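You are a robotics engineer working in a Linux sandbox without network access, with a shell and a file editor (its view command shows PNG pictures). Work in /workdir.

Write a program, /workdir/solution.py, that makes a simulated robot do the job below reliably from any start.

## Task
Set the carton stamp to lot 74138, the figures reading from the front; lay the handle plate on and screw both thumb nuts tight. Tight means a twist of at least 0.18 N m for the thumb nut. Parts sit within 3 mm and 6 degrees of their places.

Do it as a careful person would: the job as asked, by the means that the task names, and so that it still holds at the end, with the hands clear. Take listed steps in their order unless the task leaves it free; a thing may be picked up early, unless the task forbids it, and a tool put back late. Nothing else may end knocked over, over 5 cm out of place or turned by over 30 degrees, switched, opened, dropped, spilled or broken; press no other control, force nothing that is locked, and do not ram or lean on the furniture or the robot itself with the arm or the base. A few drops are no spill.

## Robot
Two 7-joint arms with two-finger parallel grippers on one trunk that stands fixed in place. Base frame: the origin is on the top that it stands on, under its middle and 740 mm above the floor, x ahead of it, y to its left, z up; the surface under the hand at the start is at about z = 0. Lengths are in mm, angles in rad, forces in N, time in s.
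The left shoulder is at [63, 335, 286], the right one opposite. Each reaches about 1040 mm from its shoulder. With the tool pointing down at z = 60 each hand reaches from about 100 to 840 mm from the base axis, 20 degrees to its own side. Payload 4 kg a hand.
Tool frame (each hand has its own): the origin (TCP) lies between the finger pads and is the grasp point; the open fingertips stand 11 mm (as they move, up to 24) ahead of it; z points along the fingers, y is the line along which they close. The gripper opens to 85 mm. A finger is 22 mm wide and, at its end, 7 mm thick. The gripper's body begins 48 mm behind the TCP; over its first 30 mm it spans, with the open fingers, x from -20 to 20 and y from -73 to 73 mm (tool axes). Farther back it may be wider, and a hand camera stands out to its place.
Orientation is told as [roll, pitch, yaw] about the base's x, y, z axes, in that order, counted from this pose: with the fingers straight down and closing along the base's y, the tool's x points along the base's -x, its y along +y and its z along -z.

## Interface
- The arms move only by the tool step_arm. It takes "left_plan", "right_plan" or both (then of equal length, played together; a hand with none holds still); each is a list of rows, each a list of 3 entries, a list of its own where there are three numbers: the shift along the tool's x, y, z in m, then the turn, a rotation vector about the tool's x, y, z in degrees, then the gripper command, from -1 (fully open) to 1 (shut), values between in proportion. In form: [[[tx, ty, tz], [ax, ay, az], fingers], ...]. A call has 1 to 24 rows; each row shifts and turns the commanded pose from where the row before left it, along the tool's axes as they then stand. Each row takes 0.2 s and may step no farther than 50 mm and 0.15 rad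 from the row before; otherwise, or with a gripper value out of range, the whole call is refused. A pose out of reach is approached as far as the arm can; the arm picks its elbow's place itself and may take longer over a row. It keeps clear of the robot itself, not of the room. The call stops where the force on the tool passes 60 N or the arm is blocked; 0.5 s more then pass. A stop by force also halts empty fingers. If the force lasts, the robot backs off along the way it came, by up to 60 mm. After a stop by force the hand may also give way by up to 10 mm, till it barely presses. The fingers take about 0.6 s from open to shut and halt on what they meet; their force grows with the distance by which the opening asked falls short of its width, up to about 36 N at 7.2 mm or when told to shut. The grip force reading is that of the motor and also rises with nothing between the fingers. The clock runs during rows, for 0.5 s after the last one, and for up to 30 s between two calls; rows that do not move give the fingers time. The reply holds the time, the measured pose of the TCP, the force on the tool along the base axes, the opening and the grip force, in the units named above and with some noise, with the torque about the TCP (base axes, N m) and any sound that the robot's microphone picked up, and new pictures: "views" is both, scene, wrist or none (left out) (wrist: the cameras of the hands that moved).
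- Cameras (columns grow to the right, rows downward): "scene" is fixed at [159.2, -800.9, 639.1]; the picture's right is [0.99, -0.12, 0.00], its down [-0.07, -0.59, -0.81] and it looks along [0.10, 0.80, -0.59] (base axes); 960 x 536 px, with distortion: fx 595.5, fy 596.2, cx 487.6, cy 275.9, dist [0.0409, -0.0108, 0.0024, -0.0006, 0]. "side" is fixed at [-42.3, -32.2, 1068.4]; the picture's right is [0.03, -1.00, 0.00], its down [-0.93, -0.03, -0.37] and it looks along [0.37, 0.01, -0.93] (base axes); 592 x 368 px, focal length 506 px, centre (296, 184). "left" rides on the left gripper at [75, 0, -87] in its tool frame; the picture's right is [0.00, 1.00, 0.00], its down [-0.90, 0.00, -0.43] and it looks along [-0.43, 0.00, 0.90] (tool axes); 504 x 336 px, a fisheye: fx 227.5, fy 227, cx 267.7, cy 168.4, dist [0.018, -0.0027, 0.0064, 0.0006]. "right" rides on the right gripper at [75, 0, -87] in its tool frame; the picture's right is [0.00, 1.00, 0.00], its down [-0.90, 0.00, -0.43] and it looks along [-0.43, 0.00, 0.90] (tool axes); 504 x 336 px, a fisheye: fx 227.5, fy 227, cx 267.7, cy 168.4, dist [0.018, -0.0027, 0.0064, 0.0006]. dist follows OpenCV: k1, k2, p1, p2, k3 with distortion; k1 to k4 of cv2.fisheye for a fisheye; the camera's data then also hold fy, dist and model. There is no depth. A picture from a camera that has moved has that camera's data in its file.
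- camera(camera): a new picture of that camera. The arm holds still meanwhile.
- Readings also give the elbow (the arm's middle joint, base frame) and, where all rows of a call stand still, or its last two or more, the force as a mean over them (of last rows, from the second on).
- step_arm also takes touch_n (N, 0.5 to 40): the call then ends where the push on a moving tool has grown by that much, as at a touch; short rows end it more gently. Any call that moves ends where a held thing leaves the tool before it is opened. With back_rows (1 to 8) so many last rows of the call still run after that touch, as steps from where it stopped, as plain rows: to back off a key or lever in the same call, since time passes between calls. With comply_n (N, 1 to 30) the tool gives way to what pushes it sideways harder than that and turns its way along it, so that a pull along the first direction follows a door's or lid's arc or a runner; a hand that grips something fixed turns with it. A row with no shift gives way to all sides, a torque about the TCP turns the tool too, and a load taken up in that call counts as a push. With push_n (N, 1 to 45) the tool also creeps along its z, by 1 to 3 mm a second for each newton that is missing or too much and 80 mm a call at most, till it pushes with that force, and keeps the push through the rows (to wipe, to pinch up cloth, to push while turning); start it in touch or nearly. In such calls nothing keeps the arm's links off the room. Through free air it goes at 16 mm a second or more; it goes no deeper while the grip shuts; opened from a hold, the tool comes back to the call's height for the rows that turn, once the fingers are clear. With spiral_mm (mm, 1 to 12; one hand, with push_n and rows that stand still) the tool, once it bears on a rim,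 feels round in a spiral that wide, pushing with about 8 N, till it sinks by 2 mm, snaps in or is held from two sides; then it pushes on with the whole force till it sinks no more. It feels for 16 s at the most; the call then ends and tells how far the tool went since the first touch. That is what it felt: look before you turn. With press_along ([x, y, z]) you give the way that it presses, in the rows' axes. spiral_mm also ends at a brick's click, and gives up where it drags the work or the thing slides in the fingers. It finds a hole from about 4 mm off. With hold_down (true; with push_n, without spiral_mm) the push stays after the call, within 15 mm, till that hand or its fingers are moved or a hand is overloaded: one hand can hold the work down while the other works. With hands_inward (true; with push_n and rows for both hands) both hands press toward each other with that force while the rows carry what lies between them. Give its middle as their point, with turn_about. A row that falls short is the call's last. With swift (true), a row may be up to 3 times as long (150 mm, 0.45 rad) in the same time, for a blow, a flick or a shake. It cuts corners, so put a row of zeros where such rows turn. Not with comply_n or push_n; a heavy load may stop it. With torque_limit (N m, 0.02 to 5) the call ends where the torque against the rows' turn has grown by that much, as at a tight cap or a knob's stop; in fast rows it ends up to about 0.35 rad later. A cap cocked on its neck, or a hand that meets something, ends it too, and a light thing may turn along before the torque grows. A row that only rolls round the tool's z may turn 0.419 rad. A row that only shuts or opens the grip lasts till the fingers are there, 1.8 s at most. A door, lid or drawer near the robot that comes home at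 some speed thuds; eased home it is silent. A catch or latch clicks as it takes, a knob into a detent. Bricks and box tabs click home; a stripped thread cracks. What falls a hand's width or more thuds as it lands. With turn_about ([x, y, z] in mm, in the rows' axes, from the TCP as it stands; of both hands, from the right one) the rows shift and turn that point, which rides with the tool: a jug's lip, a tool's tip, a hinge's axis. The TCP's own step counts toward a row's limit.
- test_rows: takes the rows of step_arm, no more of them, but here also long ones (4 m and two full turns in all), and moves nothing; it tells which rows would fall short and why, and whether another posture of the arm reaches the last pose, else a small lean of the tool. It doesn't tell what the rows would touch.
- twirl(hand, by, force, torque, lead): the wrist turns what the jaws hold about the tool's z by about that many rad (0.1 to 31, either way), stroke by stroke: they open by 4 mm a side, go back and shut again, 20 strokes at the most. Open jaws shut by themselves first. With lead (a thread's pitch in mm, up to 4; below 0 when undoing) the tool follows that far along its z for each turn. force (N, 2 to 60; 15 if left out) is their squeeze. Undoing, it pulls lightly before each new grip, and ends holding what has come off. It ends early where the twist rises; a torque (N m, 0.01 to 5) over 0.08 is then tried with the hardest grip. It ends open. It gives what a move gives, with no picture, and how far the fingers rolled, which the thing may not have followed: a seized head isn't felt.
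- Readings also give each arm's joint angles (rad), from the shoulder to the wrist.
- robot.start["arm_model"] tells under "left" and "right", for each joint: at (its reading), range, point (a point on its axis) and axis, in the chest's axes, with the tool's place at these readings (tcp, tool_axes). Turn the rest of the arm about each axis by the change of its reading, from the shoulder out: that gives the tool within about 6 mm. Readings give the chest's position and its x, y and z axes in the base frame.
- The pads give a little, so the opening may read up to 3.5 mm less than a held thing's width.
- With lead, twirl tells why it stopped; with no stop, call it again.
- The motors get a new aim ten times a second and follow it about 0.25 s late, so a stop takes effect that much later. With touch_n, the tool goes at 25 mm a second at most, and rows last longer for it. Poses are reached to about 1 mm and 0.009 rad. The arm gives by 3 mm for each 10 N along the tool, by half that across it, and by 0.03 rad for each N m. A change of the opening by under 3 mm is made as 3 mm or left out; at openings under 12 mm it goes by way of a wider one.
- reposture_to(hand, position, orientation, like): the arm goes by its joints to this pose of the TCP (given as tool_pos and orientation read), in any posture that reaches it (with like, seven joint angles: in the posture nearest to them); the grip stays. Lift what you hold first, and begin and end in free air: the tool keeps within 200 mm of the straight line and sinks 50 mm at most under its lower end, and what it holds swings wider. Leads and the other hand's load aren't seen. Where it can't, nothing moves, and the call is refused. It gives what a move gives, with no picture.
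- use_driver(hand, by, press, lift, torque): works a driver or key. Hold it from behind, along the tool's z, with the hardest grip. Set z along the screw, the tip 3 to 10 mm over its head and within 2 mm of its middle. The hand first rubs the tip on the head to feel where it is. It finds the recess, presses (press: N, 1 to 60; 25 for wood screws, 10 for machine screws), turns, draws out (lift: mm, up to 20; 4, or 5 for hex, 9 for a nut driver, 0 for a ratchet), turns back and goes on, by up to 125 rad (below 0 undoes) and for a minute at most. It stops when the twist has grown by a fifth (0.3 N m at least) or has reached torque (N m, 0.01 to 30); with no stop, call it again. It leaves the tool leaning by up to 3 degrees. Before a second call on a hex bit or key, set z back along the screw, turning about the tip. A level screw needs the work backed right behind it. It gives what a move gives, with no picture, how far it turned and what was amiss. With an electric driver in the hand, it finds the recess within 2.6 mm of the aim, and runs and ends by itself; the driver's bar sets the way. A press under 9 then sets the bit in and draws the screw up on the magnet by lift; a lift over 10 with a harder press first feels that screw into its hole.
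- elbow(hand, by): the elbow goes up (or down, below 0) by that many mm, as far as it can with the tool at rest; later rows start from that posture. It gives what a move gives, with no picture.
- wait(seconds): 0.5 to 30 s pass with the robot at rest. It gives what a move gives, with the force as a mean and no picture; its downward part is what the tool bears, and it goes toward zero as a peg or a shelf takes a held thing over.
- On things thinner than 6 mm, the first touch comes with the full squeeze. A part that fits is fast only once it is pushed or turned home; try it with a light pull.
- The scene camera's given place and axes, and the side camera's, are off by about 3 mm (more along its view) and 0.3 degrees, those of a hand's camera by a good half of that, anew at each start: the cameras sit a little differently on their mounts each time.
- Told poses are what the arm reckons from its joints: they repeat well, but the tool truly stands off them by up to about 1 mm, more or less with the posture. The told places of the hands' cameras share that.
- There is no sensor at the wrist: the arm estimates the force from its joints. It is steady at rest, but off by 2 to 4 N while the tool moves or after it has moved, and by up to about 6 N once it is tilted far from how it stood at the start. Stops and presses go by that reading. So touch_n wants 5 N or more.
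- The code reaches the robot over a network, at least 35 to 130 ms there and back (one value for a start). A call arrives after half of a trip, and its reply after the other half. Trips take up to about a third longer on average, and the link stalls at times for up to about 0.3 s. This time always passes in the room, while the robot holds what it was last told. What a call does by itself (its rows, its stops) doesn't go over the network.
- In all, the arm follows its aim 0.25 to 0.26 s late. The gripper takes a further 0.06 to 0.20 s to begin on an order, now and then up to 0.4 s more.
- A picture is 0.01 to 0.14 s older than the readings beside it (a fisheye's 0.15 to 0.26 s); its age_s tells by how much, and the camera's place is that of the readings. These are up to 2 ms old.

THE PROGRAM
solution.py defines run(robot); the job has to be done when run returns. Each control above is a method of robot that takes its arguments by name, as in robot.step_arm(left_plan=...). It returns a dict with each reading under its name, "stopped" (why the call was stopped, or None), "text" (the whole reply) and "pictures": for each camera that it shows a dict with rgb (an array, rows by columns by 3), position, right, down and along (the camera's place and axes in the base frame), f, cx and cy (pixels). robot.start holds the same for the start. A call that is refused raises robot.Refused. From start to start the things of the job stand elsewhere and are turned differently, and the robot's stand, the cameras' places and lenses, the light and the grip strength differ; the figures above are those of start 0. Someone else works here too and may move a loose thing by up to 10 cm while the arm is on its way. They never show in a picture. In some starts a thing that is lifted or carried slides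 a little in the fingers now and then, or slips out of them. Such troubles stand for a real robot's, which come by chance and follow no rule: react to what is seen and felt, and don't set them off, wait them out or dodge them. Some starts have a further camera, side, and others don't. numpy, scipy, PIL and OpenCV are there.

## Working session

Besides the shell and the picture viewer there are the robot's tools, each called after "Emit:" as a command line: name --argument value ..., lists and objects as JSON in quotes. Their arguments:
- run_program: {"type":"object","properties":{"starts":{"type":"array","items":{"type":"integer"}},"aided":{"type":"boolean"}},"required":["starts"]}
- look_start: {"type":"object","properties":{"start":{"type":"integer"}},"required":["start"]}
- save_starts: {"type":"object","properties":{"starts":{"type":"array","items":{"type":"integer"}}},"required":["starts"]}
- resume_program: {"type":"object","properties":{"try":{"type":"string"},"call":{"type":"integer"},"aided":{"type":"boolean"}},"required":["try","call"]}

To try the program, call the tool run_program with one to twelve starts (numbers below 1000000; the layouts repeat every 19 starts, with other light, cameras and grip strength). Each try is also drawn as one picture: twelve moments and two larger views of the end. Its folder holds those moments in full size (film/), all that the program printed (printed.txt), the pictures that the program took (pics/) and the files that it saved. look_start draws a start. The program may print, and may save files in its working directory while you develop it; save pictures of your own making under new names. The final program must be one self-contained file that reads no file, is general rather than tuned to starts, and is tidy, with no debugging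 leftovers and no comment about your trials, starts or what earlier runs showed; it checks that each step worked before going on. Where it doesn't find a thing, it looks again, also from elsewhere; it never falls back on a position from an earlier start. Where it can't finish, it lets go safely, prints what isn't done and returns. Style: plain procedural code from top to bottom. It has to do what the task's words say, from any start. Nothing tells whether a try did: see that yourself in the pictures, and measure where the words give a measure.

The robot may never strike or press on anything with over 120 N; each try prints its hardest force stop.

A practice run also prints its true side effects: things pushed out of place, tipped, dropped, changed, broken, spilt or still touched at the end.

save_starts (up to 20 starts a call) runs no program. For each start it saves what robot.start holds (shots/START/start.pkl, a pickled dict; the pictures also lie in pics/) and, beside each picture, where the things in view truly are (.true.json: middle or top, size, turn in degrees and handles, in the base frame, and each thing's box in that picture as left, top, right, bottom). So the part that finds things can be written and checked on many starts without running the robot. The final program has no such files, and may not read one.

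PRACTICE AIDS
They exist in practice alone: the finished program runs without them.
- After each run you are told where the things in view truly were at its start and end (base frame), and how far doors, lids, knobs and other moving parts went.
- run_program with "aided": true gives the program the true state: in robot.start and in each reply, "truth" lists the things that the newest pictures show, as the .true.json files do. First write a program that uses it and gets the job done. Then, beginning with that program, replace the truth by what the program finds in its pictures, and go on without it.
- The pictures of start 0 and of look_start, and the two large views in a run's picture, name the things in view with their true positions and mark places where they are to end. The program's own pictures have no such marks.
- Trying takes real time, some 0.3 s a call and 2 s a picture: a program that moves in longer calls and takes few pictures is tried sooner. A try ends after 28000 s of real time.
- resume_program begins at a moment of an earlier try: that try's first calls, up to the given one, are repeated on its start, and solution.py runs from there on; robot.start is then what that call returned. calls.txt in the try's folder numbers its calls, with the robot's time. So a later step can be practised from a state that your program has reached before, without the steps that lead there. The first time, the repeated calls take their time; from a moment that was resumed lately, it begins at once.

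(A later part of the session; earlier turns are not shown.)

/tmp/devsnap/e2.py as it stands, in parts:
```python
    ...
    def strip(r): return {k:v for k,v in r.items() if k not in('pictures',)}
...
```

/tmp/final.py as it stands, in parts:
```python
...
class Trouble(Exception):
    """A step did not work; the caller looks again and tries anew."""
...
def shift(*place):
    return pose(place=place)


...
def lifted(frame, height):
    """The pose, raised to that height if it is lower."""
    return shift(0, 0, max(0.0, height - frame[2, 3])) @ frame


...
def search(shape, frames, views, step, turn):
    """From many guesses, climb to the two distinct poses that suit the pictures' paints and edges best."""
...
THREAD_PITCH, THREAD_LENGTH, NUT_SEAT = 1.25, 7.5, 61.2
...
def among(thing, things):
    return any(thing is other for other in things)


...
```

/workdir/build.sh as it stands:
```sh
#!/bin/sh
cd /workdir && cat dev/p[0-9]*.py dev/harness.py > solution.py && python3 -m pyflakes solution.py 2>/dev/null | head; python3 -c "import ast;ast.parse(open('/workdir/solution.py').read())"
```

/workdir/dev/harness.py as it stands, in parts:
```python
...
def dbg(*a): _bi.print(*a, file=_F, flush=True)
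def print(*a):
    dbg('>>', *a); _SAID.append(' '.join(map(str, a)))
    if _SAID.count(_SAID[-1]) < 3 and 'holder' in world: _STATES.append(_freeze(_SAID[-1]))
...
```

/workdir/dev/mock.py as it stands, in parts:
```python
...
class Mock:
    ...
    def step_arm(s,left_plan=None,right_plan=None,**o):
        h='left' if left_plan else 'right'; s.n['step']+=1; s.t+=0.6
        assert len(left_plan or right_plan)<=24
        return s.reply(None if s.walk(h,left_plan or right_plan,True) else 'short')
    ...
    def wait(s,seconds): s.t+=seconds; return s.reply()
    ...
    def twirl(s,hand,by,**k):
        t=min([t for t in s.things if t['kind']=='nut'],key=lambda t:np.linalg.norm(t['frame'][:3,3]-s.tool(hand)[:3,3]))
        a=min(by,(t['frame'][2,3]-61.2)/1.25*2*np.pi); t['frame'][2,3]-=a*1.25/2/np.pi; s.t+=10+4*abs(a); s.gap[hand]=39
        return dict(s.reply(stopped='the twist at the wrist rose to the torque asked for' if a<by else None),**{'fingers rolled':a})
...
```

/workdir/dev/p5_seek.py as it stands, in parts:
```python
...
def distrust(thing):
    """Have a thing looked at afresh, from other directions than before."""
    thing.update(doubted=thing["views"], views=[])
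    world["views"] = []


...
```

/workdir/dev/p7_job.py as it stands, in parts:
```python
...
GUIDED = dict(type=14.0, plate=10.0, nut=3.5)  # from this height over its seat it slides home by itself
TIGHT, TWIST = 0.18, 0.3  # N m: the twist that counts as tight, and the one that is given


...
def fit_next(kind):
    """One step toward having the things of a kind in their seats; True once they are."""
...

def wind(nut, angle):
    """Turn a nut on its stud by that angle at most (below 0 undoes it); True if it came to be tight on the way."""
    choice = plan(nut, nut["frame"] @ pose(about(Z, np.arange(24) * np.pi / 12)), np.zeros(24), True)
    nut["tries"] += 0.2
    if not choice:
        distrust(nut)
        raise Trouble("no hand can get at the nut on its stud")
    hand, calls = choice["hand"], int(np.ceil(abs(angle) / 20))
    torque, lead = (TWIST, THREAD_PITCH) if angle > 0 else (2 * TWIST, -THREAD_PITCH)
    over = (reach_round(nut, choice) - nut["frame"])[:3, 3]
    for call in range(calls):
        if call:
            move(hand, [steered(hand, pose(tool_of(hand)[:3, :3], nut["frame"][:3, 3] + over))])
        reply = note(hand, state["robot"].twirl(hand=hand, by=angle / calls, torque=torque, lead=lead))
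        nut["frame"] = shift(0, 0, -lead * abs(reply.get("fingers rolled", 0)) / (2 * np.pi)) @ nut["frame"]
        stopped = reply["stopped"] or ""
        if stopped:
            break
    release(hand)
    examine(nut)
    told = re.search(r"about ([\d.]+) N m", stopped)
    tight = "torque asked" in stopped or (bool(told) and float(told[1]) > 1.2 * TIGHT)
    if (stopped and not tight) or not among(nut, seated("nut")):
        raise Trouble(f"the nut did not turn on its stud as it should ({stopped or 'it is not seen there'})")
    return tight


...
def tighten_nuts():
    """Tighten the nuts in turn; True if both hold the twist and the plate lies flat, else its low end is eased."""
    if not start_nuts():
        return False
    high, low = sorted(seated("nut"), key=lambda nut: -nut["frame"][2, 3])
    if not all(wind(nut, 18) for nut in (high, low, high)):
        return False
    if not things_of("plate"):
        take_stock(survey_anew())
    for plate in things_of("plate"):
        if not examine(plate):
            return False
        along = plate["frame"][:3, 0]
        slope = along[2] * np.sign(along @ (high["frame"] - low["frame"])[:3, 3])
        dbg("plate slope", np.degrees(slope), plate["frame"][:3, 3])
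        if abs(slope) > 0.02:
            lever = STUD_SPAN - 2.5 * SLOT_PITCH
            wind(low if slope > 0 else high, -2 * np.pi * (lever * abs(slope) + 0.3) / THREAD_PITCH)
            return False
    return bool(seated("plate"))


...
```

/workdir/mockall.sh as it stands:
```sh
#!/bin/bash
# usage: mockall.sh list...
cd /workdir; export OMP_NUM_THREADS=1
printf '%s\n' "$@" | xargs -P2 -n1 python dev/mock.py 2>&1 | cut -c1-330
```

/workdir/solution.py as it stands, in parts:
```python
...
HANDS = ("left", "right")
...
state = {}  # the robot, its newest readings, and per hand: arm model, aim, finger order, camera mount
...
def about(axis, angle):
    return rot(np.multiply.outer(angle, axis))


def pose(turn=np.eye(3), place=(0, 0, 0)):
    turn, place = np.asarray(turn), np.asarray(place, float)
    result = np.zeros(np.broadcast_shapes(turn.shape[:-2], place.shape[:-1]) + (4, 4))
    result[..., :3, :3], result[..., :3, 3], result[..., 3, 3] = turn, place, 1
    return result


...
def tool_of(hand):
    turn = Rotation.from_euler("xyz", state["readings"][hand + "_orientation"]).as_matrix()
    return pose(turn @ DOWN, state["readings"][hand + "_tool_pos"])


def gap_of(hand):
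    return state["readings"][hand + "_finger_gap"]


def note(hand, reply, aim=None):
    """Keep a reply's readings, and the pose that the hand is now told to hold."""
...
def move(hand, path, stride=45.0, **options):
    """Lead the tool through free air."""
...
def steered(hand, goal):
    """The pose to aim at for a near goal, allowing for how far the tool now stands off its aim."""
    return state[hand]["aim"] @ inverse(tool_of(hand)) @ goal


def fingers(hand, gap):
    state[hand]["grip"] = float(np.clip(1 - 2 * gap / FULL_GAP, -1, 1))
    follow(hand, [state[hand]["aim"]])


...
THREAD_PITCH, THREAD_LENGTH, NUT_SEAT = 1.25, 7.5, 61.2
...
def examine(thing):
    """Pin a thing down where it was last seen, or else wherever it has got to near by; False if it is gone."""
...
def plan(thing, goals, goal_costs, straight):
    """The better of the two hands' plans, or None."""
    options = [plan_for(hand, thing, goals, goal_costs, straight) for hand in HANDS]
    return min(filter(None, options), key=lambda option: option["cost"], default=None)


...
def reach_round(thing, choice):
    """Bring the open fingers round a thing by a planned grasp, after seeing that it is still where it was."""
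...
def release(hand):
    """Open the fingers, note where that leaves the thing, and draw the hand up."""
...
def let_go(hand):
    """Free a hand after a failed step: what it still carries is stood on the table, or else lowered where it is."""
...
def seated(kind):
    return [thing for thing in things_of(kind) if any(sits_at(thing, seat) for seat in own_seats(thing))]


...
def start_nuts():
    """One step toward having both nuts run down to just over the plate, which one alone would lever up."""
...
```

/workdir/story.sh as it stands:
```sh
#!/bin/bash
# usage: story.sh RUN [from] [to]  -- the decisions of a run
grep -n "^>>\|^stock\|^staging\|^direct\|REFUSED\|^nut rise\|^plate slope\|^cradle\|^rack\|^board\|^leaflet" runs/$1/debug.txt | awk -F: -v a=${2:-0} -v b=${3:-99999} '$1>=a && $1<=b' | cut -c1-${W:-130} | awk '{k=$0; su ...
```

```bash
cd /workdir; cat > /tmp/test_tq.py <<'EOF'


def _yaw(r, nut):
    ts = [t for t in r.get('truth', []) if 'nut' in t['name'] and abs(t['centre'][1] - nut['frame'][1, 3]) < 20]
    return ts[0]['yaw'] if ts else None
def _twirls(nut, torques, test=False):
    robot = state['robot']
    if not nut['views']: examine(nut)
    choice = plan(nut, nut["frame"] @ pose(about(Z, np.arange(24) * np.pi / 12)), np.zeros(24), True)
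    hand = choice['hand']; over = (reach_round(nut, choice) - nut['frame'])[:3, 3]
    r = robot.wait(seconds=1); dbg('TQ begin', round(nut['frame'][1, 3]), _yaw(r, nut))
    for k, tq in enumerate(torques):
        if k: move(hand, [steered(hand, pose(tool_of(hand)[:3, :3], nut["frame"][:3, 3] + over))])
        r = note(hand, robot.twirl(hand=hand, by=18, torque=tq, lead=THREAD_PITCH))
        dbg('TQ', round(nut['frame'][1, 3]), tq, 'yaw', _yaw(r, nut), 'rolled', r.get('fingers rolled'), r.get('strokes'), r['stopped'], [l for l in r['text'].split('\n') if 'sound' in l or 'heard' in l or 'crack' in l])
    if test:
        r = robot.wait(seconds=2); dbg('TORQUE open', r[hand + '_ft_torque'])
        fingers(hand, 0)
        r = robot.wait(seconds=2); dbg('TORQUE shut', r[hand + '_ft_torque'], gap_of(hand))
        for sign, n in ((1, 8), (-1, 16)):
            for _ in range(n):
                r = robot.step_arm(**{hand + '_plan': [[[0, 0, 0], [0, 0, 0.25 * sign], 1]] * 2 + [[[0, 0, 0], [0, 0, 0], 1]] * 3})
                dbg('TORQUE', sign, r[hand + '_orientation'][2], r[hand + '_ft_torque'], _yaw(r, nut))
        note(hand, r)
    release(hand); examine(nut)
def tighten_nuts():
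    if not start_nuts():
        return False
    a, b = sorted(seated("nut"), key=lambda nut: -nut["frame"][2, 3])
    for torques, test in (([0.3], 0), ([0.3] * 3, 0), ([0.45] * 3, 0), ([0.6] * 3, 1), ([0.9] * 2, 0)):
        for nut in (a, b):
            try: _twirls(nut, torques, test)
            except Trouble as trouble:
                print(trouble)
                for hand in HANDS: let_go(hand)
    return True
EOF
cat dev/p[0-9]*.py dev/harness.py /tmp/test_tq.py > solution.py
```

```text
(no output)
```

Emit:
run_program --starts '[101,102,103,104,105,106]' --aided true

```text
start 101: the program ran to its end; ended at 2889 s after 1479 calls; force stops 0; side effects: none; picture: runs/021_start101/film.png
truly, at the start (base frame, mm): figure seven type middle [478.0, 196.0, 20.0], turned -77.0 degrees; figure four type middle [461.0, 150.0, 10.0], turned 76.0 degrees; figure one type middle [298.0, 260.0, 31.0], turned -90.0 degrees; figure three type middle [223.0, 270.0, 10.0], turned -34.0 degrees; figure eight type middle [298.0, 110.0, 31.0], turned -90.0 degrees; handle plate middle [255.0, -480.0, 15.0], turned -179.0 degrees; thumb nut middle [333.0, -362.0, 16.0], turned -145.0 degrees; thumb nut middle [294.0, -237.0, 16.0], turned -171.0 degrees; stamp leaflet middle [589.0, -54.0, 133.0], turned -85.0 degrees; type holder middle [348.0, -70.0, 41.0], turned -90.0 degrees; figure zero type middle [368.0, 260.0, 31.0], turned -90.0 degrees; setting cradle middle [348.0, -70.0, 12.0], turned -90.0 degrees; figure five type middle [298.0, 210.0, 31.0], turned -90.0 degrees; figure two type middle [368.0, 110.0, 31.0], turned -90.0 degrees; type rack middle [333.0, 185.0, 11.0], turned -90.0 degrees; stamp parts board middle [338.0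, -321.0, 9.0], turned -91.0 degrees
truly, at the end (base frame, mm): figure seven type middle [349.0, -28.0, 26.0], turned -91.0 degrees; figure four type middle [348.0, -48.0, 26.0], turned -91.0 degrees; figure one type middle [348.0, -69.0, 26.0], turned -91.0 degrees; figure three type middle [348.0, -90.0, 26.0], turned -91.0 degrees; figure eight type middle [348.0, -112.0, 26.0], turned -91.0 degrees; handle plate middle [348.0, -70.0, 78.0], turned 89.0 degrees; thumb nut middle [349.0, 10.0, 61.0], turned 127.0 degrees; thumb nut middle [347.0, -150.0, 61.0], turned -158.0 degrees
real 3227 cpu 309 MB 573 | no hand can take the type where it lies | The stamp is set to lot 74138, with the plate on and both nuts tight.

start 102: the program ran to its end; ended at 1985 s after 879 calls; force stops 0; side effects: none; picture: runs/021_start102/film.png
truly, at the start (base frame, mm): figure seven type middle [368.0, 310.0, 31.0], turned -90.0 degrees; figure four type middle [481.0, 255.0, 20.0], turned -90.0 degrees; figure one type middle [298.0, 360.0, 31.0], turned -90.0 degrees; figure three type middle [208.0, 243.0, 10.0], turned -163.0 degrees; figure eight type middle [208.0, 163.0, 10.0], turned -171.0 degrees; handle plate middle [406.0, -255.0, 50.0], turned -89.0 degrees; thumb nut middle [297.0, -188.0, 16.0], turned 91.0 degrees; thumb nut middle [249.0, -318.0, 8.0], turned 101.0 degrees; type holder middle [348.0, 30.0, 41.0], turned -90.0 degrees; setting cradle middle [348.0, 30.0, 12.0], turned -90.0 degrees; figure zero type middle [368.0, 360.0, 31.0], turned -90.0 degrees; stamp leaflet middle [581.0, 33.0, 133.0], turned -85.0 degrees; figure two type middle [368.0, 210.0, 31.0], turned -90.0 degrees; figure five type middle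 [298.0, 310.0, 31.0], turned -90.0 degrees; type rack middle [333.0, 285.0, 11.0], turned -90.0 degrees; stamp parts board middle [371.0, -255.0, 9.0], turned -89.0 degrees
truly, at the end (base frame, mm): figure seven type middle [348.0, 72.0, 27.0], turned -90.0 degrees; figure four type middle [348.0, 51.0, 27.0], turned -90.0 degrees; figure one type middle [348.0, 30.0, 27.0], turned -90.0 degrees; figure three type middle [348.0, 9.0, 26.0], turned -90.0 degrees; figure eight type middle [348.0, -12.0, 26.0], turned -90.0 degrees; handle plate middle [348.0, 31.0, 78.0], turned -90.0 degrees; thumb nut middle [348.0, -50.0, 61.0], turned 37.0 degrees; thumb nut middle [349.0, 110.0, 62.0], turned 111.0 degrees
real 2485 cpu 181 MB 575 | The stamp is set to lot 74138, with the plate on and both nuts tight.

start 103: the program ran to its end; ended at 1804 s after 832 calls; force stops 0; side effects: none; picture: runs/021_start103/film.png
truly, at the start (base frame, mm): figure seven type middle [369.0, 213.0, 31.0], turned -88.0 degrees; figure four type middle [371.0, 163.0, 31.0], turned -88.0 degrees; figure one type middle [293.0, 336.0, 10.0], turned 85.0 degrees; figure three type middle [301.0, 161.0, 31.0], turned -88.0 degrees; figure eight type middle [302.0, 111.0, 31.0], turned -88.0 degrees; handle plate middle [287.0, -409.0, 40.0], turned 162.0 degrees; thumb nut middle [328.0, -279.0, 16.0], turned 88.0 degrees; thumb nut middle [420.0, -272.0, 16.0], turned 71.0 degrees; stamp leaflet middle [616.0, -97.0, 133.0], turned -94.0 degrees; type holder middle [348.0, -70.0, 41.0], turned -90.0 degrees; setting cradle middle [348.0, -70.0, 12.0], turned -90.0 degrees; figure zero type middle [368.0, 263.0, 31.0], turned -88.0 degrees; figure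 two type middle [372.0, 113.0, 31.0], turned -88.0 degrees; figure five type middle [299.0, 211.0, 31.0], turned -88.0 degrees; type rack middle [335.0, 187.0, 11.0], turned -88.0 degrees; stamp parts board middle [332.0, -346.0, 9.0], turned -105.0 degrees
truly, at the end (base frame, mm): figure seven type middle [347.0, -28.0, 26.0], turned -90.0 degrees; figure four type middle [348.0, -49.0, 26.0], turned -90.0 degrees; figure one type middle [347.0, -70.0, 26.0], turned -90.0 degrees; figure three type middle [348.0, -91.0, 26.0], turned -90.0 degrees; figure eight type middle [348.0, -112.0, 26.0], turned -90.0 degrees; handle plate middle [348.0, -70.0, 78.0], turned 90.0 degrees; thumb nut middle [348.0, -150.0, 61.0], turned 109.0 degrees; thumb nut middle [348.0, 10.0, 61.0], turned -30.0 degrees
real 2289 cpu 165 MB 598 | the right hand did not get where it was sent (stopped in row 3 (right hand): the held thing left the tool; the commanded pose is now the measured one) | The stamp is set to lot 74138, with the plate on and both nuts tight.

start 104: the program ran to its end; ended at 2116 s after 783 calls; force stops 0; side effects: none; picture: runs/021_start104/film.png
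truly, at the start (base frame, mm): figure seven type middle [204.0, 302.0, 13.0], turned 1.0 degrees; figure four type middle [412.0, 246.0, 13.0], turned -86.0 degrees; figure one type middle [245.0, 309.0, 31.0], turned -88.0 degrees; figure three type middle [248.0, 209.0, 31.0], turned -88.0 degrees; figure eight type middle [249.0, 159.0, 31.0], turned -88.0 degrees; handle plate middle [332.0, -353.0, 50.0], turned 86.0 degrees; thumb nut middle [257.0, -253.0, 16.0], turned -92.0 degrees; thumb nut middle [365.0, -208.0, 16.0], turned 3.0 degrees; stamp leaflet middle [550.0, -97.0, 133.0], turned -81.0 degrees; type holder middle [298.0, -20.0, 41.0], turned -90.0 degrees; figure two type middle [319.0, 162.0, 31.0], turned -88.0 degrees; setting cradle middle [298.0, -20.0, 12.0], turned -90.0 degrees; figure zero type middle [315.0, 312.0, 31.0], turned -88.0 degrees; type rack middle [282.0, 235.0, 11.0], turned -88.0 degrees; figure five type middle [246.0, 259.0, 31.0], turned -88.0 degrees
truly, at the end (base frame, mm): figure seven type middle [299.0, 23.0, 27.0], turned -91.0 degrees; figure four type middle [299.0, 2.0, 27.0], turned -90.0 degrees; figure one type middle [298.0, -19.0, 27.0], turned -91.0 degrees; figure three type middle [299.0, -40.0, 26.0], turned -90.0 degrees; handle plate middle [299.0, -19.0, 78.0], turned 89.0 degrees; thumb nut middle [299.0, 61.0, 62.0], turned -97.0 degrees; thumb nut middle [298.0, -99.0, 61.0], turned -47.0 degrees
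real 2625 cpu 157 MB 510 | no hand can take the type where it lies | The stamp is set to lot 74138, with the plate on and both nuts tight.

start 105: the program ran to its end; ended at 1884 s after 821 calls; force stops 0; side effects: none; picture: runs/021_start105/film.png
truly, at the start (base frame, mm): figure seven type middle [278.0, -37.0, 20.0], turned 90.0 degrees; figure four type middle [113.0, 135.0, 13.0], turned 81.0 degrees; figure one type middle [255.0, 205.0, 20.0], turned 68.0 degrees; figure three type middle [198.0, 60.0, 31.0], turned -90.0 degrees; figure eight type middle [198.0, 10.0, 31.0], turned -90.0 degrees; handle plate middle [300.0, -489.0, 40.0], turned -124.0 degrees; thumb nut middle [345.0, -302.0, 8.0], turned -144.0 degrees; thumb nut middle [146.0, -528.0, 8.0], turned -108.0 degrees; stamp leaflet middle [507.0, -167.0, 133.0], turned -94.0 degrees; type holder middle [248.0, -170.0, 41.0], turned -90.0 degrees; setting cradle middle [248.0, -170.0, 12.0], turned -90.0 degrees; stamp parts board middle [229.0, -420.0, 9.0], turned -86.0 degrees; figure two type middle [268.0, 10.0, 31.0], turned -90.0 degrees; figure zero type middle [268.0, 160.0, 31.0], turned -90.0 degrees; type rack middle [233.0, 85.0, 11.0], turned -90.0 degrees; figure five type middle [198.0, 110.0, 31.0], turned -90.0 degrees
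truly, at the end (base frame, mm): figure seven type middle [248.0, -128.0, 26.0], turned -91.0 degrees; figure four type middle [248.0, -149.0, 26.0], turned -90.0 degrees; figure one type middle [248.0, -170.0, 26.0], turned -90.0 degrees; figure three type middle [248.0, -191.0, 26.0], turned -90.0 degrees; figure eight type middle [247.0, -212.0, 26.0], turned -90.0 degrees; handle plate middle [248.0, -170.0, 78.0], turned -91.0 degrees; thumb nut middle [248.0, -90.0, 61.0], turned 93.0 degrees; thumb nut middle [247.0, -250.0, 61.0], turned -93.0 degrees
real 2357 cpu 152 MB 476 | the right hand did not get where it was sent (stopped in row 10 (right hand): the held thing left the tool; the commanded pose is now the measured one) | The stamp is set to lot 74138, with the plate on and both nuts tight.

start 106: the program ran to its end; ended at 2077 s after 781 calls; force stops 0; side effects: none; picture: runs/021_start106/film.png
truly, at the start (base frame, mm): figure seven type middle [318.0, 310.0, 31.0], turned -90.0 degrees; figure four type middle [318.0, 260.0, 31.0], turned -90.0 degrees; figure one type middle [248.0, 360.0, 31.0], turned -90.0 degrees; figure three type middle [248.0, 260.0, 31.0], turned -90.0 degrees; figure eight type middle [248.0, 210.0, 31.0], turned -90.0 degrees; handle plate middle [345.0, -217.0, 23.0], turned -1.0 degrees; thumb nut middle [272.0, -318.0, 16.0], turned 55.0 degrees; thumb nut middle [374.0, -157.0, 9.0], turned -44.0 degrees; stamp leaflet middle [551.0, 111.0, 133.0], turned -91.0 degrees; type holder middle [298.0, 30.0, 41.0], turned -90.0 degrees; figure zero type middle [318.0, 360.0, 31.0], turned -90.0 degrees; setting cradle middle [298.0, 30.0, 12.0], turned -90.0 degrees; figure two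 type middle [318.0, 210.0, 31.0], turned -90.0 degrees; figure five type middle [248.0, 310.0, 31.0], turned -90.0 degrees; type rack middle [283.0, 285.0, 11.0], turned -90.0 degrees; stamp parts board middle [288.0, -225.0, 9.0], turned -90.0 degrees
truly, at the end (base frame, mm): figure seven type middle [298.0, 73.0, 26.0], turned -91.0 degrees; figure four type middle [298.0, 51.0, 26.0], turned -91.0 degrees; figure one type middle [298.0, 31.0, 26.0], turned -91.0 degrees; figure three type middle [298.0, 9.0, 26.0], turned -91.0 degrees; figure eight type middle [298.0, -12.0, 26.0], turned -91.0 degrees; handle plate middle [298.0, 31.0, 78.0], turned 90.0 degrees; thumb nut middle [299.0, 111.0, 61.0], turned -31.0 degrees; thumb nut middle [297.0, -49.0, 61.0], turned -27.0 degrees
real 2589 cpu 144 MB 572 | The stamp is set to lot 74138, with the plate on and both nuts tight.
```

```bash
cd /workdir; cat > /tmp/t29.py <<'EOF'
import re,glob,sys,numpy as np
np.set_printoptions(precision=2,suppress=True,linewidth=200)
for run in sorted(glob.glob('runs/'+sys.argv[1]+'_start*')):
    print(run); last={}; rows=[]; line=''
    for l in open(run+'/debug.txt'):
        w=l.split()
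        if l.startswith('TQ begin'):
            if line: print(line)
            y=round(int(w[2])/20); yaw=float(w[3]) if w[3]!='None' else np.nan
            line=f'  y{w[2]:>5} ({(last.get(y,yaw)-yaw+180)%360-180:+.0f})'; last[y]=yaw
        elif l.startswith('TQ'):
            yaw=float(w[4]) if w[4]!='None' else np.nan; d=(last[y]-yaw+90)%360-90; last[y]=yaw
            s='OK' if 'torque asked' in l else 'slip'+re.search(r'about (\S+)',l)[1] if 'about' in l else ' '.join(w[8:14])
            line+=f' | {w[2]}: nut{d:+.0f} roll{np.degrees(float(w[6])):.0f}/{w[7]} {s} {l[l.rindex("["):].strip() if "[]" not in l else ""}'
        elif l.startswith('TORQUE open'): rows=[]; op=eval(l[12:])[2]
        elif l.startswith('TORQUE shut'): gap=w[-1]
        elif l.startswith('TORQUE'):
            g=re.match(r'TORQUE (-?1) (\S+) (\[.*?\]) (\S+)',l); rows.append((eval(g[3])[2],float(g[4]) if g[4]!='None' else np.nan))
            if len(rows)==24:
                R=np.array(rows); line+=f'\n        test open {op} gap {gap} fwd {np.median(R[3:8,0]):.2f} back {np.median(R[13:,0]):.2f} yaw {R[7,1]-R[0,1]:.0f} {R[-1,1]-R[7,1]:.0f}'; last[y]=R[-1,1]
    print(line)
EOF
python /tmp/t29.py 021
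```

```text
runs/021_start101
  y   10 (+0) | 0.3: nut+110 roll469/5 OK 
  y -150 (+0) | 0.3: nut+264 roll197/4 slip0.24 
  y   10 (+1) | 0.3: nut-1 roll29/2 OK  | 0.3: nut+1 roll1/2 OK  | 0.3: nut+0 roll2/2 OK 
  y -150 (+0) | 0.3: nut+24 roll12/2 OK  | 0.3: nut+5 roll2/2 OK  | 0.3: nut+16 roll11/2 OK 
  y   10 (-1) | 0.45: nut+1 roll45/2 OK  | 0.45: nut+0 roll1/2 OK  | 0.45: nut+0 roll0/2 OK 
  y -150 (+0) | 0.45: nut+8 roll54/2 OK  | 0.45: nut+0 roll164/6 OK  | 0.45: nut+0 roll163/5 OK 
  y   10 (+0) | 0.6: nut+0 roll233/4 OK  | 0.6: nut+0 roll185/4 OK  | 0.6: nut+0 roll272/7 OK 
        test open -0.04 gap 28.1 fwd 0.15 back -0.20 yaw 0 1
  y -150 (-1) | 0.6: nut+1 roll289/4 slip0.53  | 0.6: nut+0 roll394/5 OK  | 0.6: nut+0 roll199/4 slip0.56 
        test open -0.08 gap 27.6 fwd 0.32 back -0.12 yaw 0 3
  y   10 (+0) | 0.9: nut+0 roll195/4 slip0.63  | 0.9: nut+0 roll165/4 slip0.65 
  y -150 (+0) | 0.9: nut+3 roll289/4 slip0.54  | 0.9: nut+0 roll720/5 None [] 
runs/021_start102
  y  -50 (+0) | 0.3: nut+75 roll440/4 OK 
  y  111 (+0) | 0.3: nut-79 roll243/6 OK 
  y  -50 (+0) | 0.3: nut-1 roll1/2 OK  | 0.3: nut+0 roll18/2 OK  | 0.3: nut+1 roll1/2 OK 
  y  110 (-1) | 0.3: nut+0 roll2/2 OK  | 0.3: nut+0 roll1/2 OK  | 0.3: nut+0 roll0/2 OK 
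  y  -50 (+0) | 0.45: nut+0 roll21/2 OK  | 0.45: nut+0 roll1/2 OK  | 0.45: nut+0 roll1/2 OK 
  y  110 (+1) | 0.45: nut-1 roll29/2 OK  | 0.45: nut+1 roll1/2 OK  | 0.45: nut+0 roll0/2 OK 
  y  -50 (+0) | 0.6: nut+1 roll263/7 OK  | 0.6: nut+1 roll47/2 OK  | 0.6: nut+1 roll153/5 OK 
        test open -0.04 gap 26.4 fwd 0.52 back -0.19 yaw -2 2
  y  110 (-1) | 0.6: nut+1 roll1/2 OK  | 0.6: nut+0 roll49/2 OK  | 0.6: nut+0 roll1/2 OK 
        test open -0.05 gap 26.4 fwd 0.59 back -0.13 yaw 0 2
  y  -50 (+0) | 0.9: nut+0 roll286/5 slip0.74  | 0.9: nut+2 roll353/6 slip0.76 
  y  110 (+0) | 0.9: nut+2 roll710/5 None []  | 0.9: nut+0 roll572/7 slip0.81 
runs/021_start103
  y    9 (+0) | 0.3: nut+146 roll505/5 OK 
  y -150 (+0) | 0.3: nut+260 roll189/5 OK 
  y    9 (+0) | 0.3: nut+0 roll0/2 OK  | 0.3: nut+0 roll1/2 OK  | 0.3: nut+0 roll1/2 OK 
  y -151 (+0) | 0.3: nut+9 roll11/2 OK  | 0.3: nut+20 roll17/2 OK  | 0.3: nut+5 roll2/2 OK 
  y   10 (+0) | 0.45: nut+0 roll1/2 OK  | 0.45: nut+0 roll2/2 OK  | 0.45: nut+0 roll23/2 OK 
  y -151 (+0) | 0.45: nut+11 roll11/2 OK  | 0.45: nut+4 roll2/2 OK  | 0.45: nut+0 roll1/2 OK 
  y   10 (+0) | 0.6: nut+0 roll2/2 OK  | 0.6: nut+0 roll0/2 OK  | 0.6: nut+1 roll212/4 OK 
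        test open 0.05 gap 25.9 fwd 0.70 back -0.24 yaw -1 1
  y -150 (+0) | 0.6: nut+0 roll17/2 OK  | 0.6: nut+0 roll1/2 OK  | 0.6: nut+0 roll1/2 OK 
        test open -0.15 gap 26.9 fwd 0.56 back 0.01 yaw -1 2
  y   10 (+0) | 0.9: nut+1 roll266/4 OK  | 0.9: nut+1 roll365/6 slip0.77 
  y -150 (+0) | 0.9: nut+0 roll510/8 slip0.77  | 0.9: nut+1 roll126/5 OK 
runs/021_start104
  y  -99 (+0) | 0.3: nut+168 roll512/5 OK 
  y   61 (+0) | 0.3: nut+239 roll187/4 slip0.25 
  y  -99 (+0) | 0.3: nut+0 roll22/2 OK  | 0.3: nut+0 roll1/2 OK  | 0.3: nut+0 roll0/2 OK 
  y   61 (+1) | 0.3: nut+29 roll48/2 OK  | 0.3: nut+21 roll2/2 OK  | 0.3: nut+15 roll2/2 OK 
  y  -99 (+0) | 0.45: nut+1 roll192/4 OK  | 0.45: nut+0 roll162/4 OK  | 0.45: nut+0 roll43/2 OK 
  y   61 (+1) | 0.45: nut+3 roll163/4 OK  | 0.45: nut+0 roll162/5 OK  | 0.45: nut+0 roll39/2 OK 
  y  -99 (+0) | 0.6: nut-1 roll401/4 slip0.55  | 0.6: nut+1 roll780/5 None []  | 0.6: nut+0 roll186/4 slip0.50 
        test open -0.06 gap 27.6 fwd 0.29 back -0.14 yaw 0 1
  y   61 (+0) | 0.6: nut+1 roll900/6 None []  | 0.6: nut-1 roll280/4 slip0.51  | 0.6: nut+1 roll770/5 None [] 
        test open -0.06 gap 27.6 fwd 0.26 back -0.21 yaw 0 4
  y  -99 (+0) | 0.9: nut+0 roll900/6 None []  | 0.9: nut+1 roll465/7 None [] 
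  y   61 (+0) | 0.9: nut+4 roll319/4 slip0.57  | 0.9: nut-1 roll289/4 slip0.55 
runs/021_start105
  y  -91 (+0) | 0.3: nut+107 roll452/5 OK 
  y -250 (+0) | 0.3: nut+5 roll280/6 OK 
  y  -90 (+0) | 0.3: nut+0 roll1/2 OK  | 0.3: nut-1 roll1/2 OK  | 0.3: nut+0 roll1/2 OK 
  y -250 (+0) | 0.3: nut+15 roll2/2 OK  | 0.3: nut+6 roll2/2 OK  | 0.3: nut+8 roll2/2 OK 
  y  -90 (+0) | 0.45: nut+0 roll2/2 OK  | 0.45: nut+1 roll21/2 OK  | 0.45: nut+0 roll1/2 OK 
  y -250 (+0) | 0.45: nut+36 roll27/2 OK  | 0.45: nut+13 roll1/2 OK  | 0.45: nut+7 roll1/2 OK 
  y  -90 (-1) | 0.6: nut+1 roll1/2 OK  | 0.6: nut+0 roll1/2 OK  | 0.6: nut+0 roll1/2 OK 
        test open 0.11 gap 26.4 fwd 0.64 back -0.03 yaw -1 1
  y -250 (-1) | 0.6: nut+8 roll10/2 OK  | 0.6: nut+0 roll1/2 OK  | 0.6: nut+0 roll0/2 OK 
        test open 0.18 gap 26.4 fwd 0.98 back 0.16 yaw 0 2
  y  -90 (+0) | 0.9: nut+0 roll384/5 OK  | 0.9: nut+2 roll337/7 OK 
  y -250 (+0) | 0.9: nut+2 roll503/7 OK  | 0.9: nut+0 roll359/6 OK 
runs/021_start106
  y  110 (+0) | 0.3: nut+2 roll362/4 OK 
  y  -50 (+0) | 0.3: nut+211 roll199/4 OK 
  y  111 (+0) | 0.3: nut+1 roll2/2 OK  | 0.3: nut+0 roll0/2 OK  | 0.3: nut+0 roll1/2 OK 
  y  -49 (+0) | 0.3: nut+7 roll45/2 OK  | 0.3: nut+5 roll2/2 OK  | 0.3: nut+6 roll2/2 OK 
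  y  111 (-1) | 0.45: nut+1 roll325/5 OK  | 0.45: nut+0 roll240/4 OK  | 0.45: nut+0 roll282/4 OK 
  y  -50 (+1) | 0.45: nut+0 roll421/6 OK  | 0.45: nut+0 roll183/6 OK  | 0.45: nut+0 roll160/4 OK 
  y  110 (+0) | 0.6: nut+0 roll134/3 OK  | 0.6: nut+1 roll220/4 OK  | 0.6: nut+0 roll325/4 slip0.51 
        test open 0.11 gap 27.5 fwd 0.21 back 0.04 yaw 0 1
  y  -50 (+0) | 0.6: nut+0 roll720/5 None []  | 0.6: nut+0 roll541/5 None []  | 0.6: nut+0 roll281/4 slip0.57 
        test open 0.05 gap 28.0 fwd 0.26 back -0.04 yaw 0 3
  y  111 (+0) | 0.9: nut+1 roll570/6 slip0.59  | 0.9: nut+0 roll790/5 None [] 
  y  -49 (+0) | 0.9: nut+2 roll641/6 slip0.59  | 0.9: nut+1 roll780/5 None [] 
```

```bash
cd /workdir; python - <<'EOF'
p='dev/p7_job.py'; s=open(p).read()
s=s.replace('''TIGHT, TWIST = 0.18, 0.3  # N m: the twist that counts as tight, and the one that is given
''','''SNUG, FIRM = 0.3, 0.45  # N m; well over the 0.18 that counts as tight, since the wrist's reading is only an estimate
''')
old=s[s.index('def wind('):s.index('def tighten_nuts(')]
new='''def twirl(hand, nut, angle, twist):
    """Turn the nut that is between the fingers by that angle at most; True if it came to hold about that twist."""
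    lead = THREAD_PITCH if angle > 0 else -THREAD_PITCH
    reply = note(hand, state["robot"].twirl(hand=hand, by=angle, torque=twist, lead=lead))
    sunk = lead * abs(reply.get("fingers rolled", 0)) / (2 * np.pi)
    nut["frame"] = lifted(shift(0, 0, -sunk) @ nut["frame"], NUT_SEAT)
    stopped = reply["stopped"] or ""
    told = re.search(r"about ([\\d.]+) N m", stopped)
    if told:
        return float(told[1]) > 0.8 * twist
    if stopped and "torque asked" not in stopped:
        raise Trouble(f"the nut did not turn on its stud as it should ({stopped})")
    return bool(stopped)


def wind(nut, angles, twist, times=1):
    """Turn a nut on its stud by the angles (below 0 undoes it); True as soon as it has held the twist so many times."""
    choice = plan(nut, nut["frame"] @ pose(about(Z, np.arange(24) * np.pi / 12)), np.zeros(24), True)
    nut["tries"] += 0.2
    if not choice:
        distrust(nut)
        raise Trouble("no hand can get at the nut on its stud")
    hand, over = choice["hand"], (reach_round(nut, choice) - nut["frame"])[:3, 3]
    for i, angle in enumerate(angles):
        if i:
            move(hand, [steered(hand, pose(tool_of(hand)[:3, :3], nut["frame"][:3, 3] + over))])
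        times -= twirl(hand, nut, angle, twist)
        if not times:
            break
    release(hand)
    examine(nut)
    if not among(nut, seated("nut")):
        raise Trouble("the nut is not seen on its stud")
    return not times


def turns_for(travel):
    """The angles, none too long for one twirl, that take a nut so far down its thread."""
    angle = 2 * np.pi * float(travel) / THREAD_PITCH
    count = int(np.ceil(abs(angle) / 20))
    return [angle / count] * count


def start_nuts():
    """One step toward having both nuts run down to just over the plate, which one alone would lever up."""
    for nut in seated("nut"):
        rise = nut["frame"][2, 3] - NUT_SEAT
        dbg("nut rise", rise)
        if rise > 2.8:
            wind(nut, turns_for(THREAD_LENGTH - 0.45 if rise > THREAD_LENGTH - 2 else rise - 1.3), SNUG)
            return False
    return fit_next("nut")


'''
s=s.replace(old,new)
s=s.replace('''    if not all(wind(nut, 18) for nut in (high, low, high)):
        return False
''','''    for twist, times in ((SNUG, 1), (FIRM, 3)):  # a nut gives a little further at each of the first twists
        if not all(wind(nut, [18] * (times + 3), twist, times) for nut in (high, low)):
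            return False
''')
s=s.replace('''wind(low if slope > 0 else high, -2 * np.pi * (lever * abs(slope) + 0.3) / THREAD_PITCH)''','''wind(low if slope > 0 else high, turns_for(-lever * abs(slope) - 0.3), 2 * FIRM)''')
open(p,'w').write(s)
EOF
sed -n '/^def tighten_nuts/,/^def clear_hands/p' dev/p7_job.py; grep -n "twirl" dev/mock.py | cut -c1-330; sed -n '/def twirl/,/def /p' dev/mock.py | cut -c1-260; grep -h "twirl" runs/0*/debug.txt | grep -o "stopped.*" | sed -E 's/[0-9.]+//g; s/\[.*//' | sort | uniq -c
```

```text
def tighten_nuts():
    """Tighten the nuts in turn; True if both hold the twist and the plate lies flat, else its low end is eased."""
    if not start_nuts():
        return False
    high, low = sorted(seated("nut"), key=lambda nut: -nut["frame"][2, 3])
    for twist, times in ((SNUG, 1), (FIRM, 3)):  # a nut gives a little further at each of the first twists
        if not all(wind(nut, [18] * (times + 3), twist, times) for nut in (high, low)):
            return False
    if not things_of("plate"):
        take_stock(survey_anew())
    for plate in things_of("plate"):
        if not examine(plate):
            return False
        along = plate["frame"][:3, 0]
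        slope = along[2] * np.sign(along @ (high["frame"] - low["frame"])[:3, 3])
        dbg("plate slope", np.degrees(slope), plate["frame"][:3, 3])
        if abs(slope) > 0.02:
            lever = STUD_SPAN - 2.5 * SLOT_PITCH
            wind(low if slope > 0 else high, turns_for(-lever * abs(slope) - 0.3), 2 * FIRM)
            return False
    return bool(seated("plate"))


def clear_hands():
75:    def twirl(s,hand,by,**k):
    def twirl(s,hand,by,**k):
        t=min([t for t in s.things if t['kind']=='nut'],key=lambda t:np.linalg.norm(t['frame'][:3,3]-s.tool(hand)[:3,3]))
        a=min(by,(t['frame'][2,3]-61.2)/1.25*2*np.pi); t['frame'][2,3]-=a*1.25/2/np.pi; s.t+=10+4*abs(a); s.gap[hand]=39
        return dict(s.reply(stopped='the twist at the wrist rose to the torque asked for' if a<by else None),**{'fingers rolled':a})
def rig(m,W,things,verbose):
      1 stopped: it turns too hard, or the strokes slip, at about  N m
     28 stopped: it turns too hard, or the strokes slip, at about  N m 
      1 stopped: the grip shut on nothing
      2 stopped: the jaws are shut, and hold nothing
      7 stopped: the twist at the wrist rose to the torque asked for
    180 stopped: the twist at the wrist rose to the torque asked for 
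```

```bash
cd /workdir; W=150 ./story.sh 021_start101 | sed -n 5,80p; grep -n "^slide" runs/021_start101/debug.txt | cut -c1-120
```

```text
32:stock plate [ 255.31 -481.19   16.  ] 90 None 1.04 True
39:stock nut [ 332.76 -361.72   15.53] 0 None 2.17 True
46:stock nut [ 294.77 -236.98   15.52] 0 None 2.14 True
54:stock type [368.02 260.21  30.63] 0 0 1.2 True
60:stock type [297.82 110.07  30.6 ] 0 8 1.17 True
67:stock type [222.95 270.31   9.66] 90 None 1.17 True
71:stock type [367.78 110.23  30.57] 0 2 1.13 True
77:stock type [297.89 260.22  30.63] 0 1 1.04 True
83:stock type [297.96 210.09  30.58] 0 5 1.04 True
89:stock type [460.94 149.94   9.67] 90 None 0.96 True
116:stock type [ 385.13 -168.96   40.35] 139 None 0.67 False
132:stock type [ 580.59 -278.24   19.4 ] 0 None 0.61 False
158:stock type [348.59 -47.91  26.5 ] 0 None 0.6 False
159:direct type 8 right 0.6 45.7
193:direct type 1 right 0.6 45.7
227:staging type right 4.6 2.8 1 45.7 25.7 [220.    20.     9.65] 90.0 [0. 0.]
254:staging type right 6.4 2.0 1 58.8 38.8 [220.   -80.     9.65] 90.0 [0. 0.]
261:>> the fingers met something on their way down to the type
273:staging type right 2.0 1.3 1 45.7 25.7 [220.   20.   19.4] 0.0 [30. 60.]
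301:direct type 3 right 0.4 45.7
313:>> the right hand did not get where it was sent (stopped in row 7 (right hand): the held thing left the tool; the commanded pose is now the measur
330:staging type right 6.9 3.3 1 58.8 38.8 [220.    40.     9.65] 90.0 [0. 0.]
337:>> the fingers met something on their way down to the type
350:direct type 3 right 1.0 45.7
384:staging type right 7.2 3.8 1 58.8 38.8 [220.    20.     9.65] 90.0 [0. 0.]
391:>> the fingers met something on their way down to the type
426:staging type left 4.4 2.8 1 39.7 25.7 [200.  100.   19.4] 0.0 [30. 60.]
455:direct type 4 left 2.9 45.7
467:>> the left hand did not get where it was sent (stopped in row 13 (left hand): the held thing left the tool; the commanded pose is now the measure
484:direct type 4 left 2.6 45.7
518:>> a type is missing; looking over the table again
544:stock type [368.   110.08  30.62] 0 2 1.11 True
552:stock type [297.77 210.17  30.61] 0 5 1.1 True
558:stock type [367.94 260.26  30.61] 0 0 1.03 True
564:stock type [480.69 201.8   19.39] 180 None 0.88 True
565:staging type right 7.5 3.5 1 35.2 15.2 [220.   -80.    12.85] 90.0 [45. 45.]
576:>> the right hand cannot bring the type where it is wanted
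593:staging type right 7.6 4.0 1 35.2 15.2 [ 220.   -100.     12.85] 90.0 [45. 45.]
620:staging type left 3.0 1.8 1 39.3 19.3 [ 220.  -100.    19.4] 0.0 [36.66 45.  ]
652:direct type 7 left 1.6 45.7
694:staging type left 0.4 30 6 45.7 25.7 [ 220.  -100.    19.4] 0.0 [0. 0.]
699:>> the type is no longer where it was
706:>> no hand can take the type where it lies
719:staging type left 0.8 30 6 45.7 25.7 [ 220.  -120.    19.4] 0.0 [0. 0.]
746:staging type left 1.5 1.0 1 45.7 25.7 [220.  -40.   19.4] 0.0 [0. 0.]
773:staging type left 1.1 1.0 1 45.7 25.7 [220.   40.   19.4] 0.0 [0. 0.]
825:direct type 8 left 1.3 45.7
875:direct type 3 left 1.2 45.7
909:staging type right 3.6 2.0 1 45.7 25.7 [220.    0.   19.4] 0.0 [30. 60.]
941:direct type 7 right 1.9 45.7
975:staging plate right 6.0 2.5 1 52.0 32.0 [220.   -80.    15.33] 86.0 [0.   4.06]
1002:staging plate right 4.5 2.4 1 52.0 32.0 [ 180. -180.   32.] 0.0 [30. 60.]
1029:direct plate None left 2.4 52.0
1066:direct nut None right 2.8 47.8
1102:nut rise 8.041765301556111
1128:nut rise 1.935185282140182
1129:direct nut None right 1.5 47.8
1162:nut rise 1.935185282140182
1163:nut rise 7.8416627945542245
1183:nut rise 1.935185282140182
1184:nut rise 1.1797536564386348
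1185:nut rise 1.935185282140182
1186:nut rise 1.1797536564386348
1529:>> The stamp is set to lot 74138, with the plate on and both nuts tight.
403:slide left [461.1  149.82   9.71] [-41.57  17.22   0.  ] [[ -0.87  -0.5    0.   462.94]
```

```bash
cd /workdir; ./build.sh; ./mockall.sh 3 8
```

```text
8 ran done 8 sim831 cpu27 sw2 
3 ran done 8 sim964 cpu45 sw13 
```

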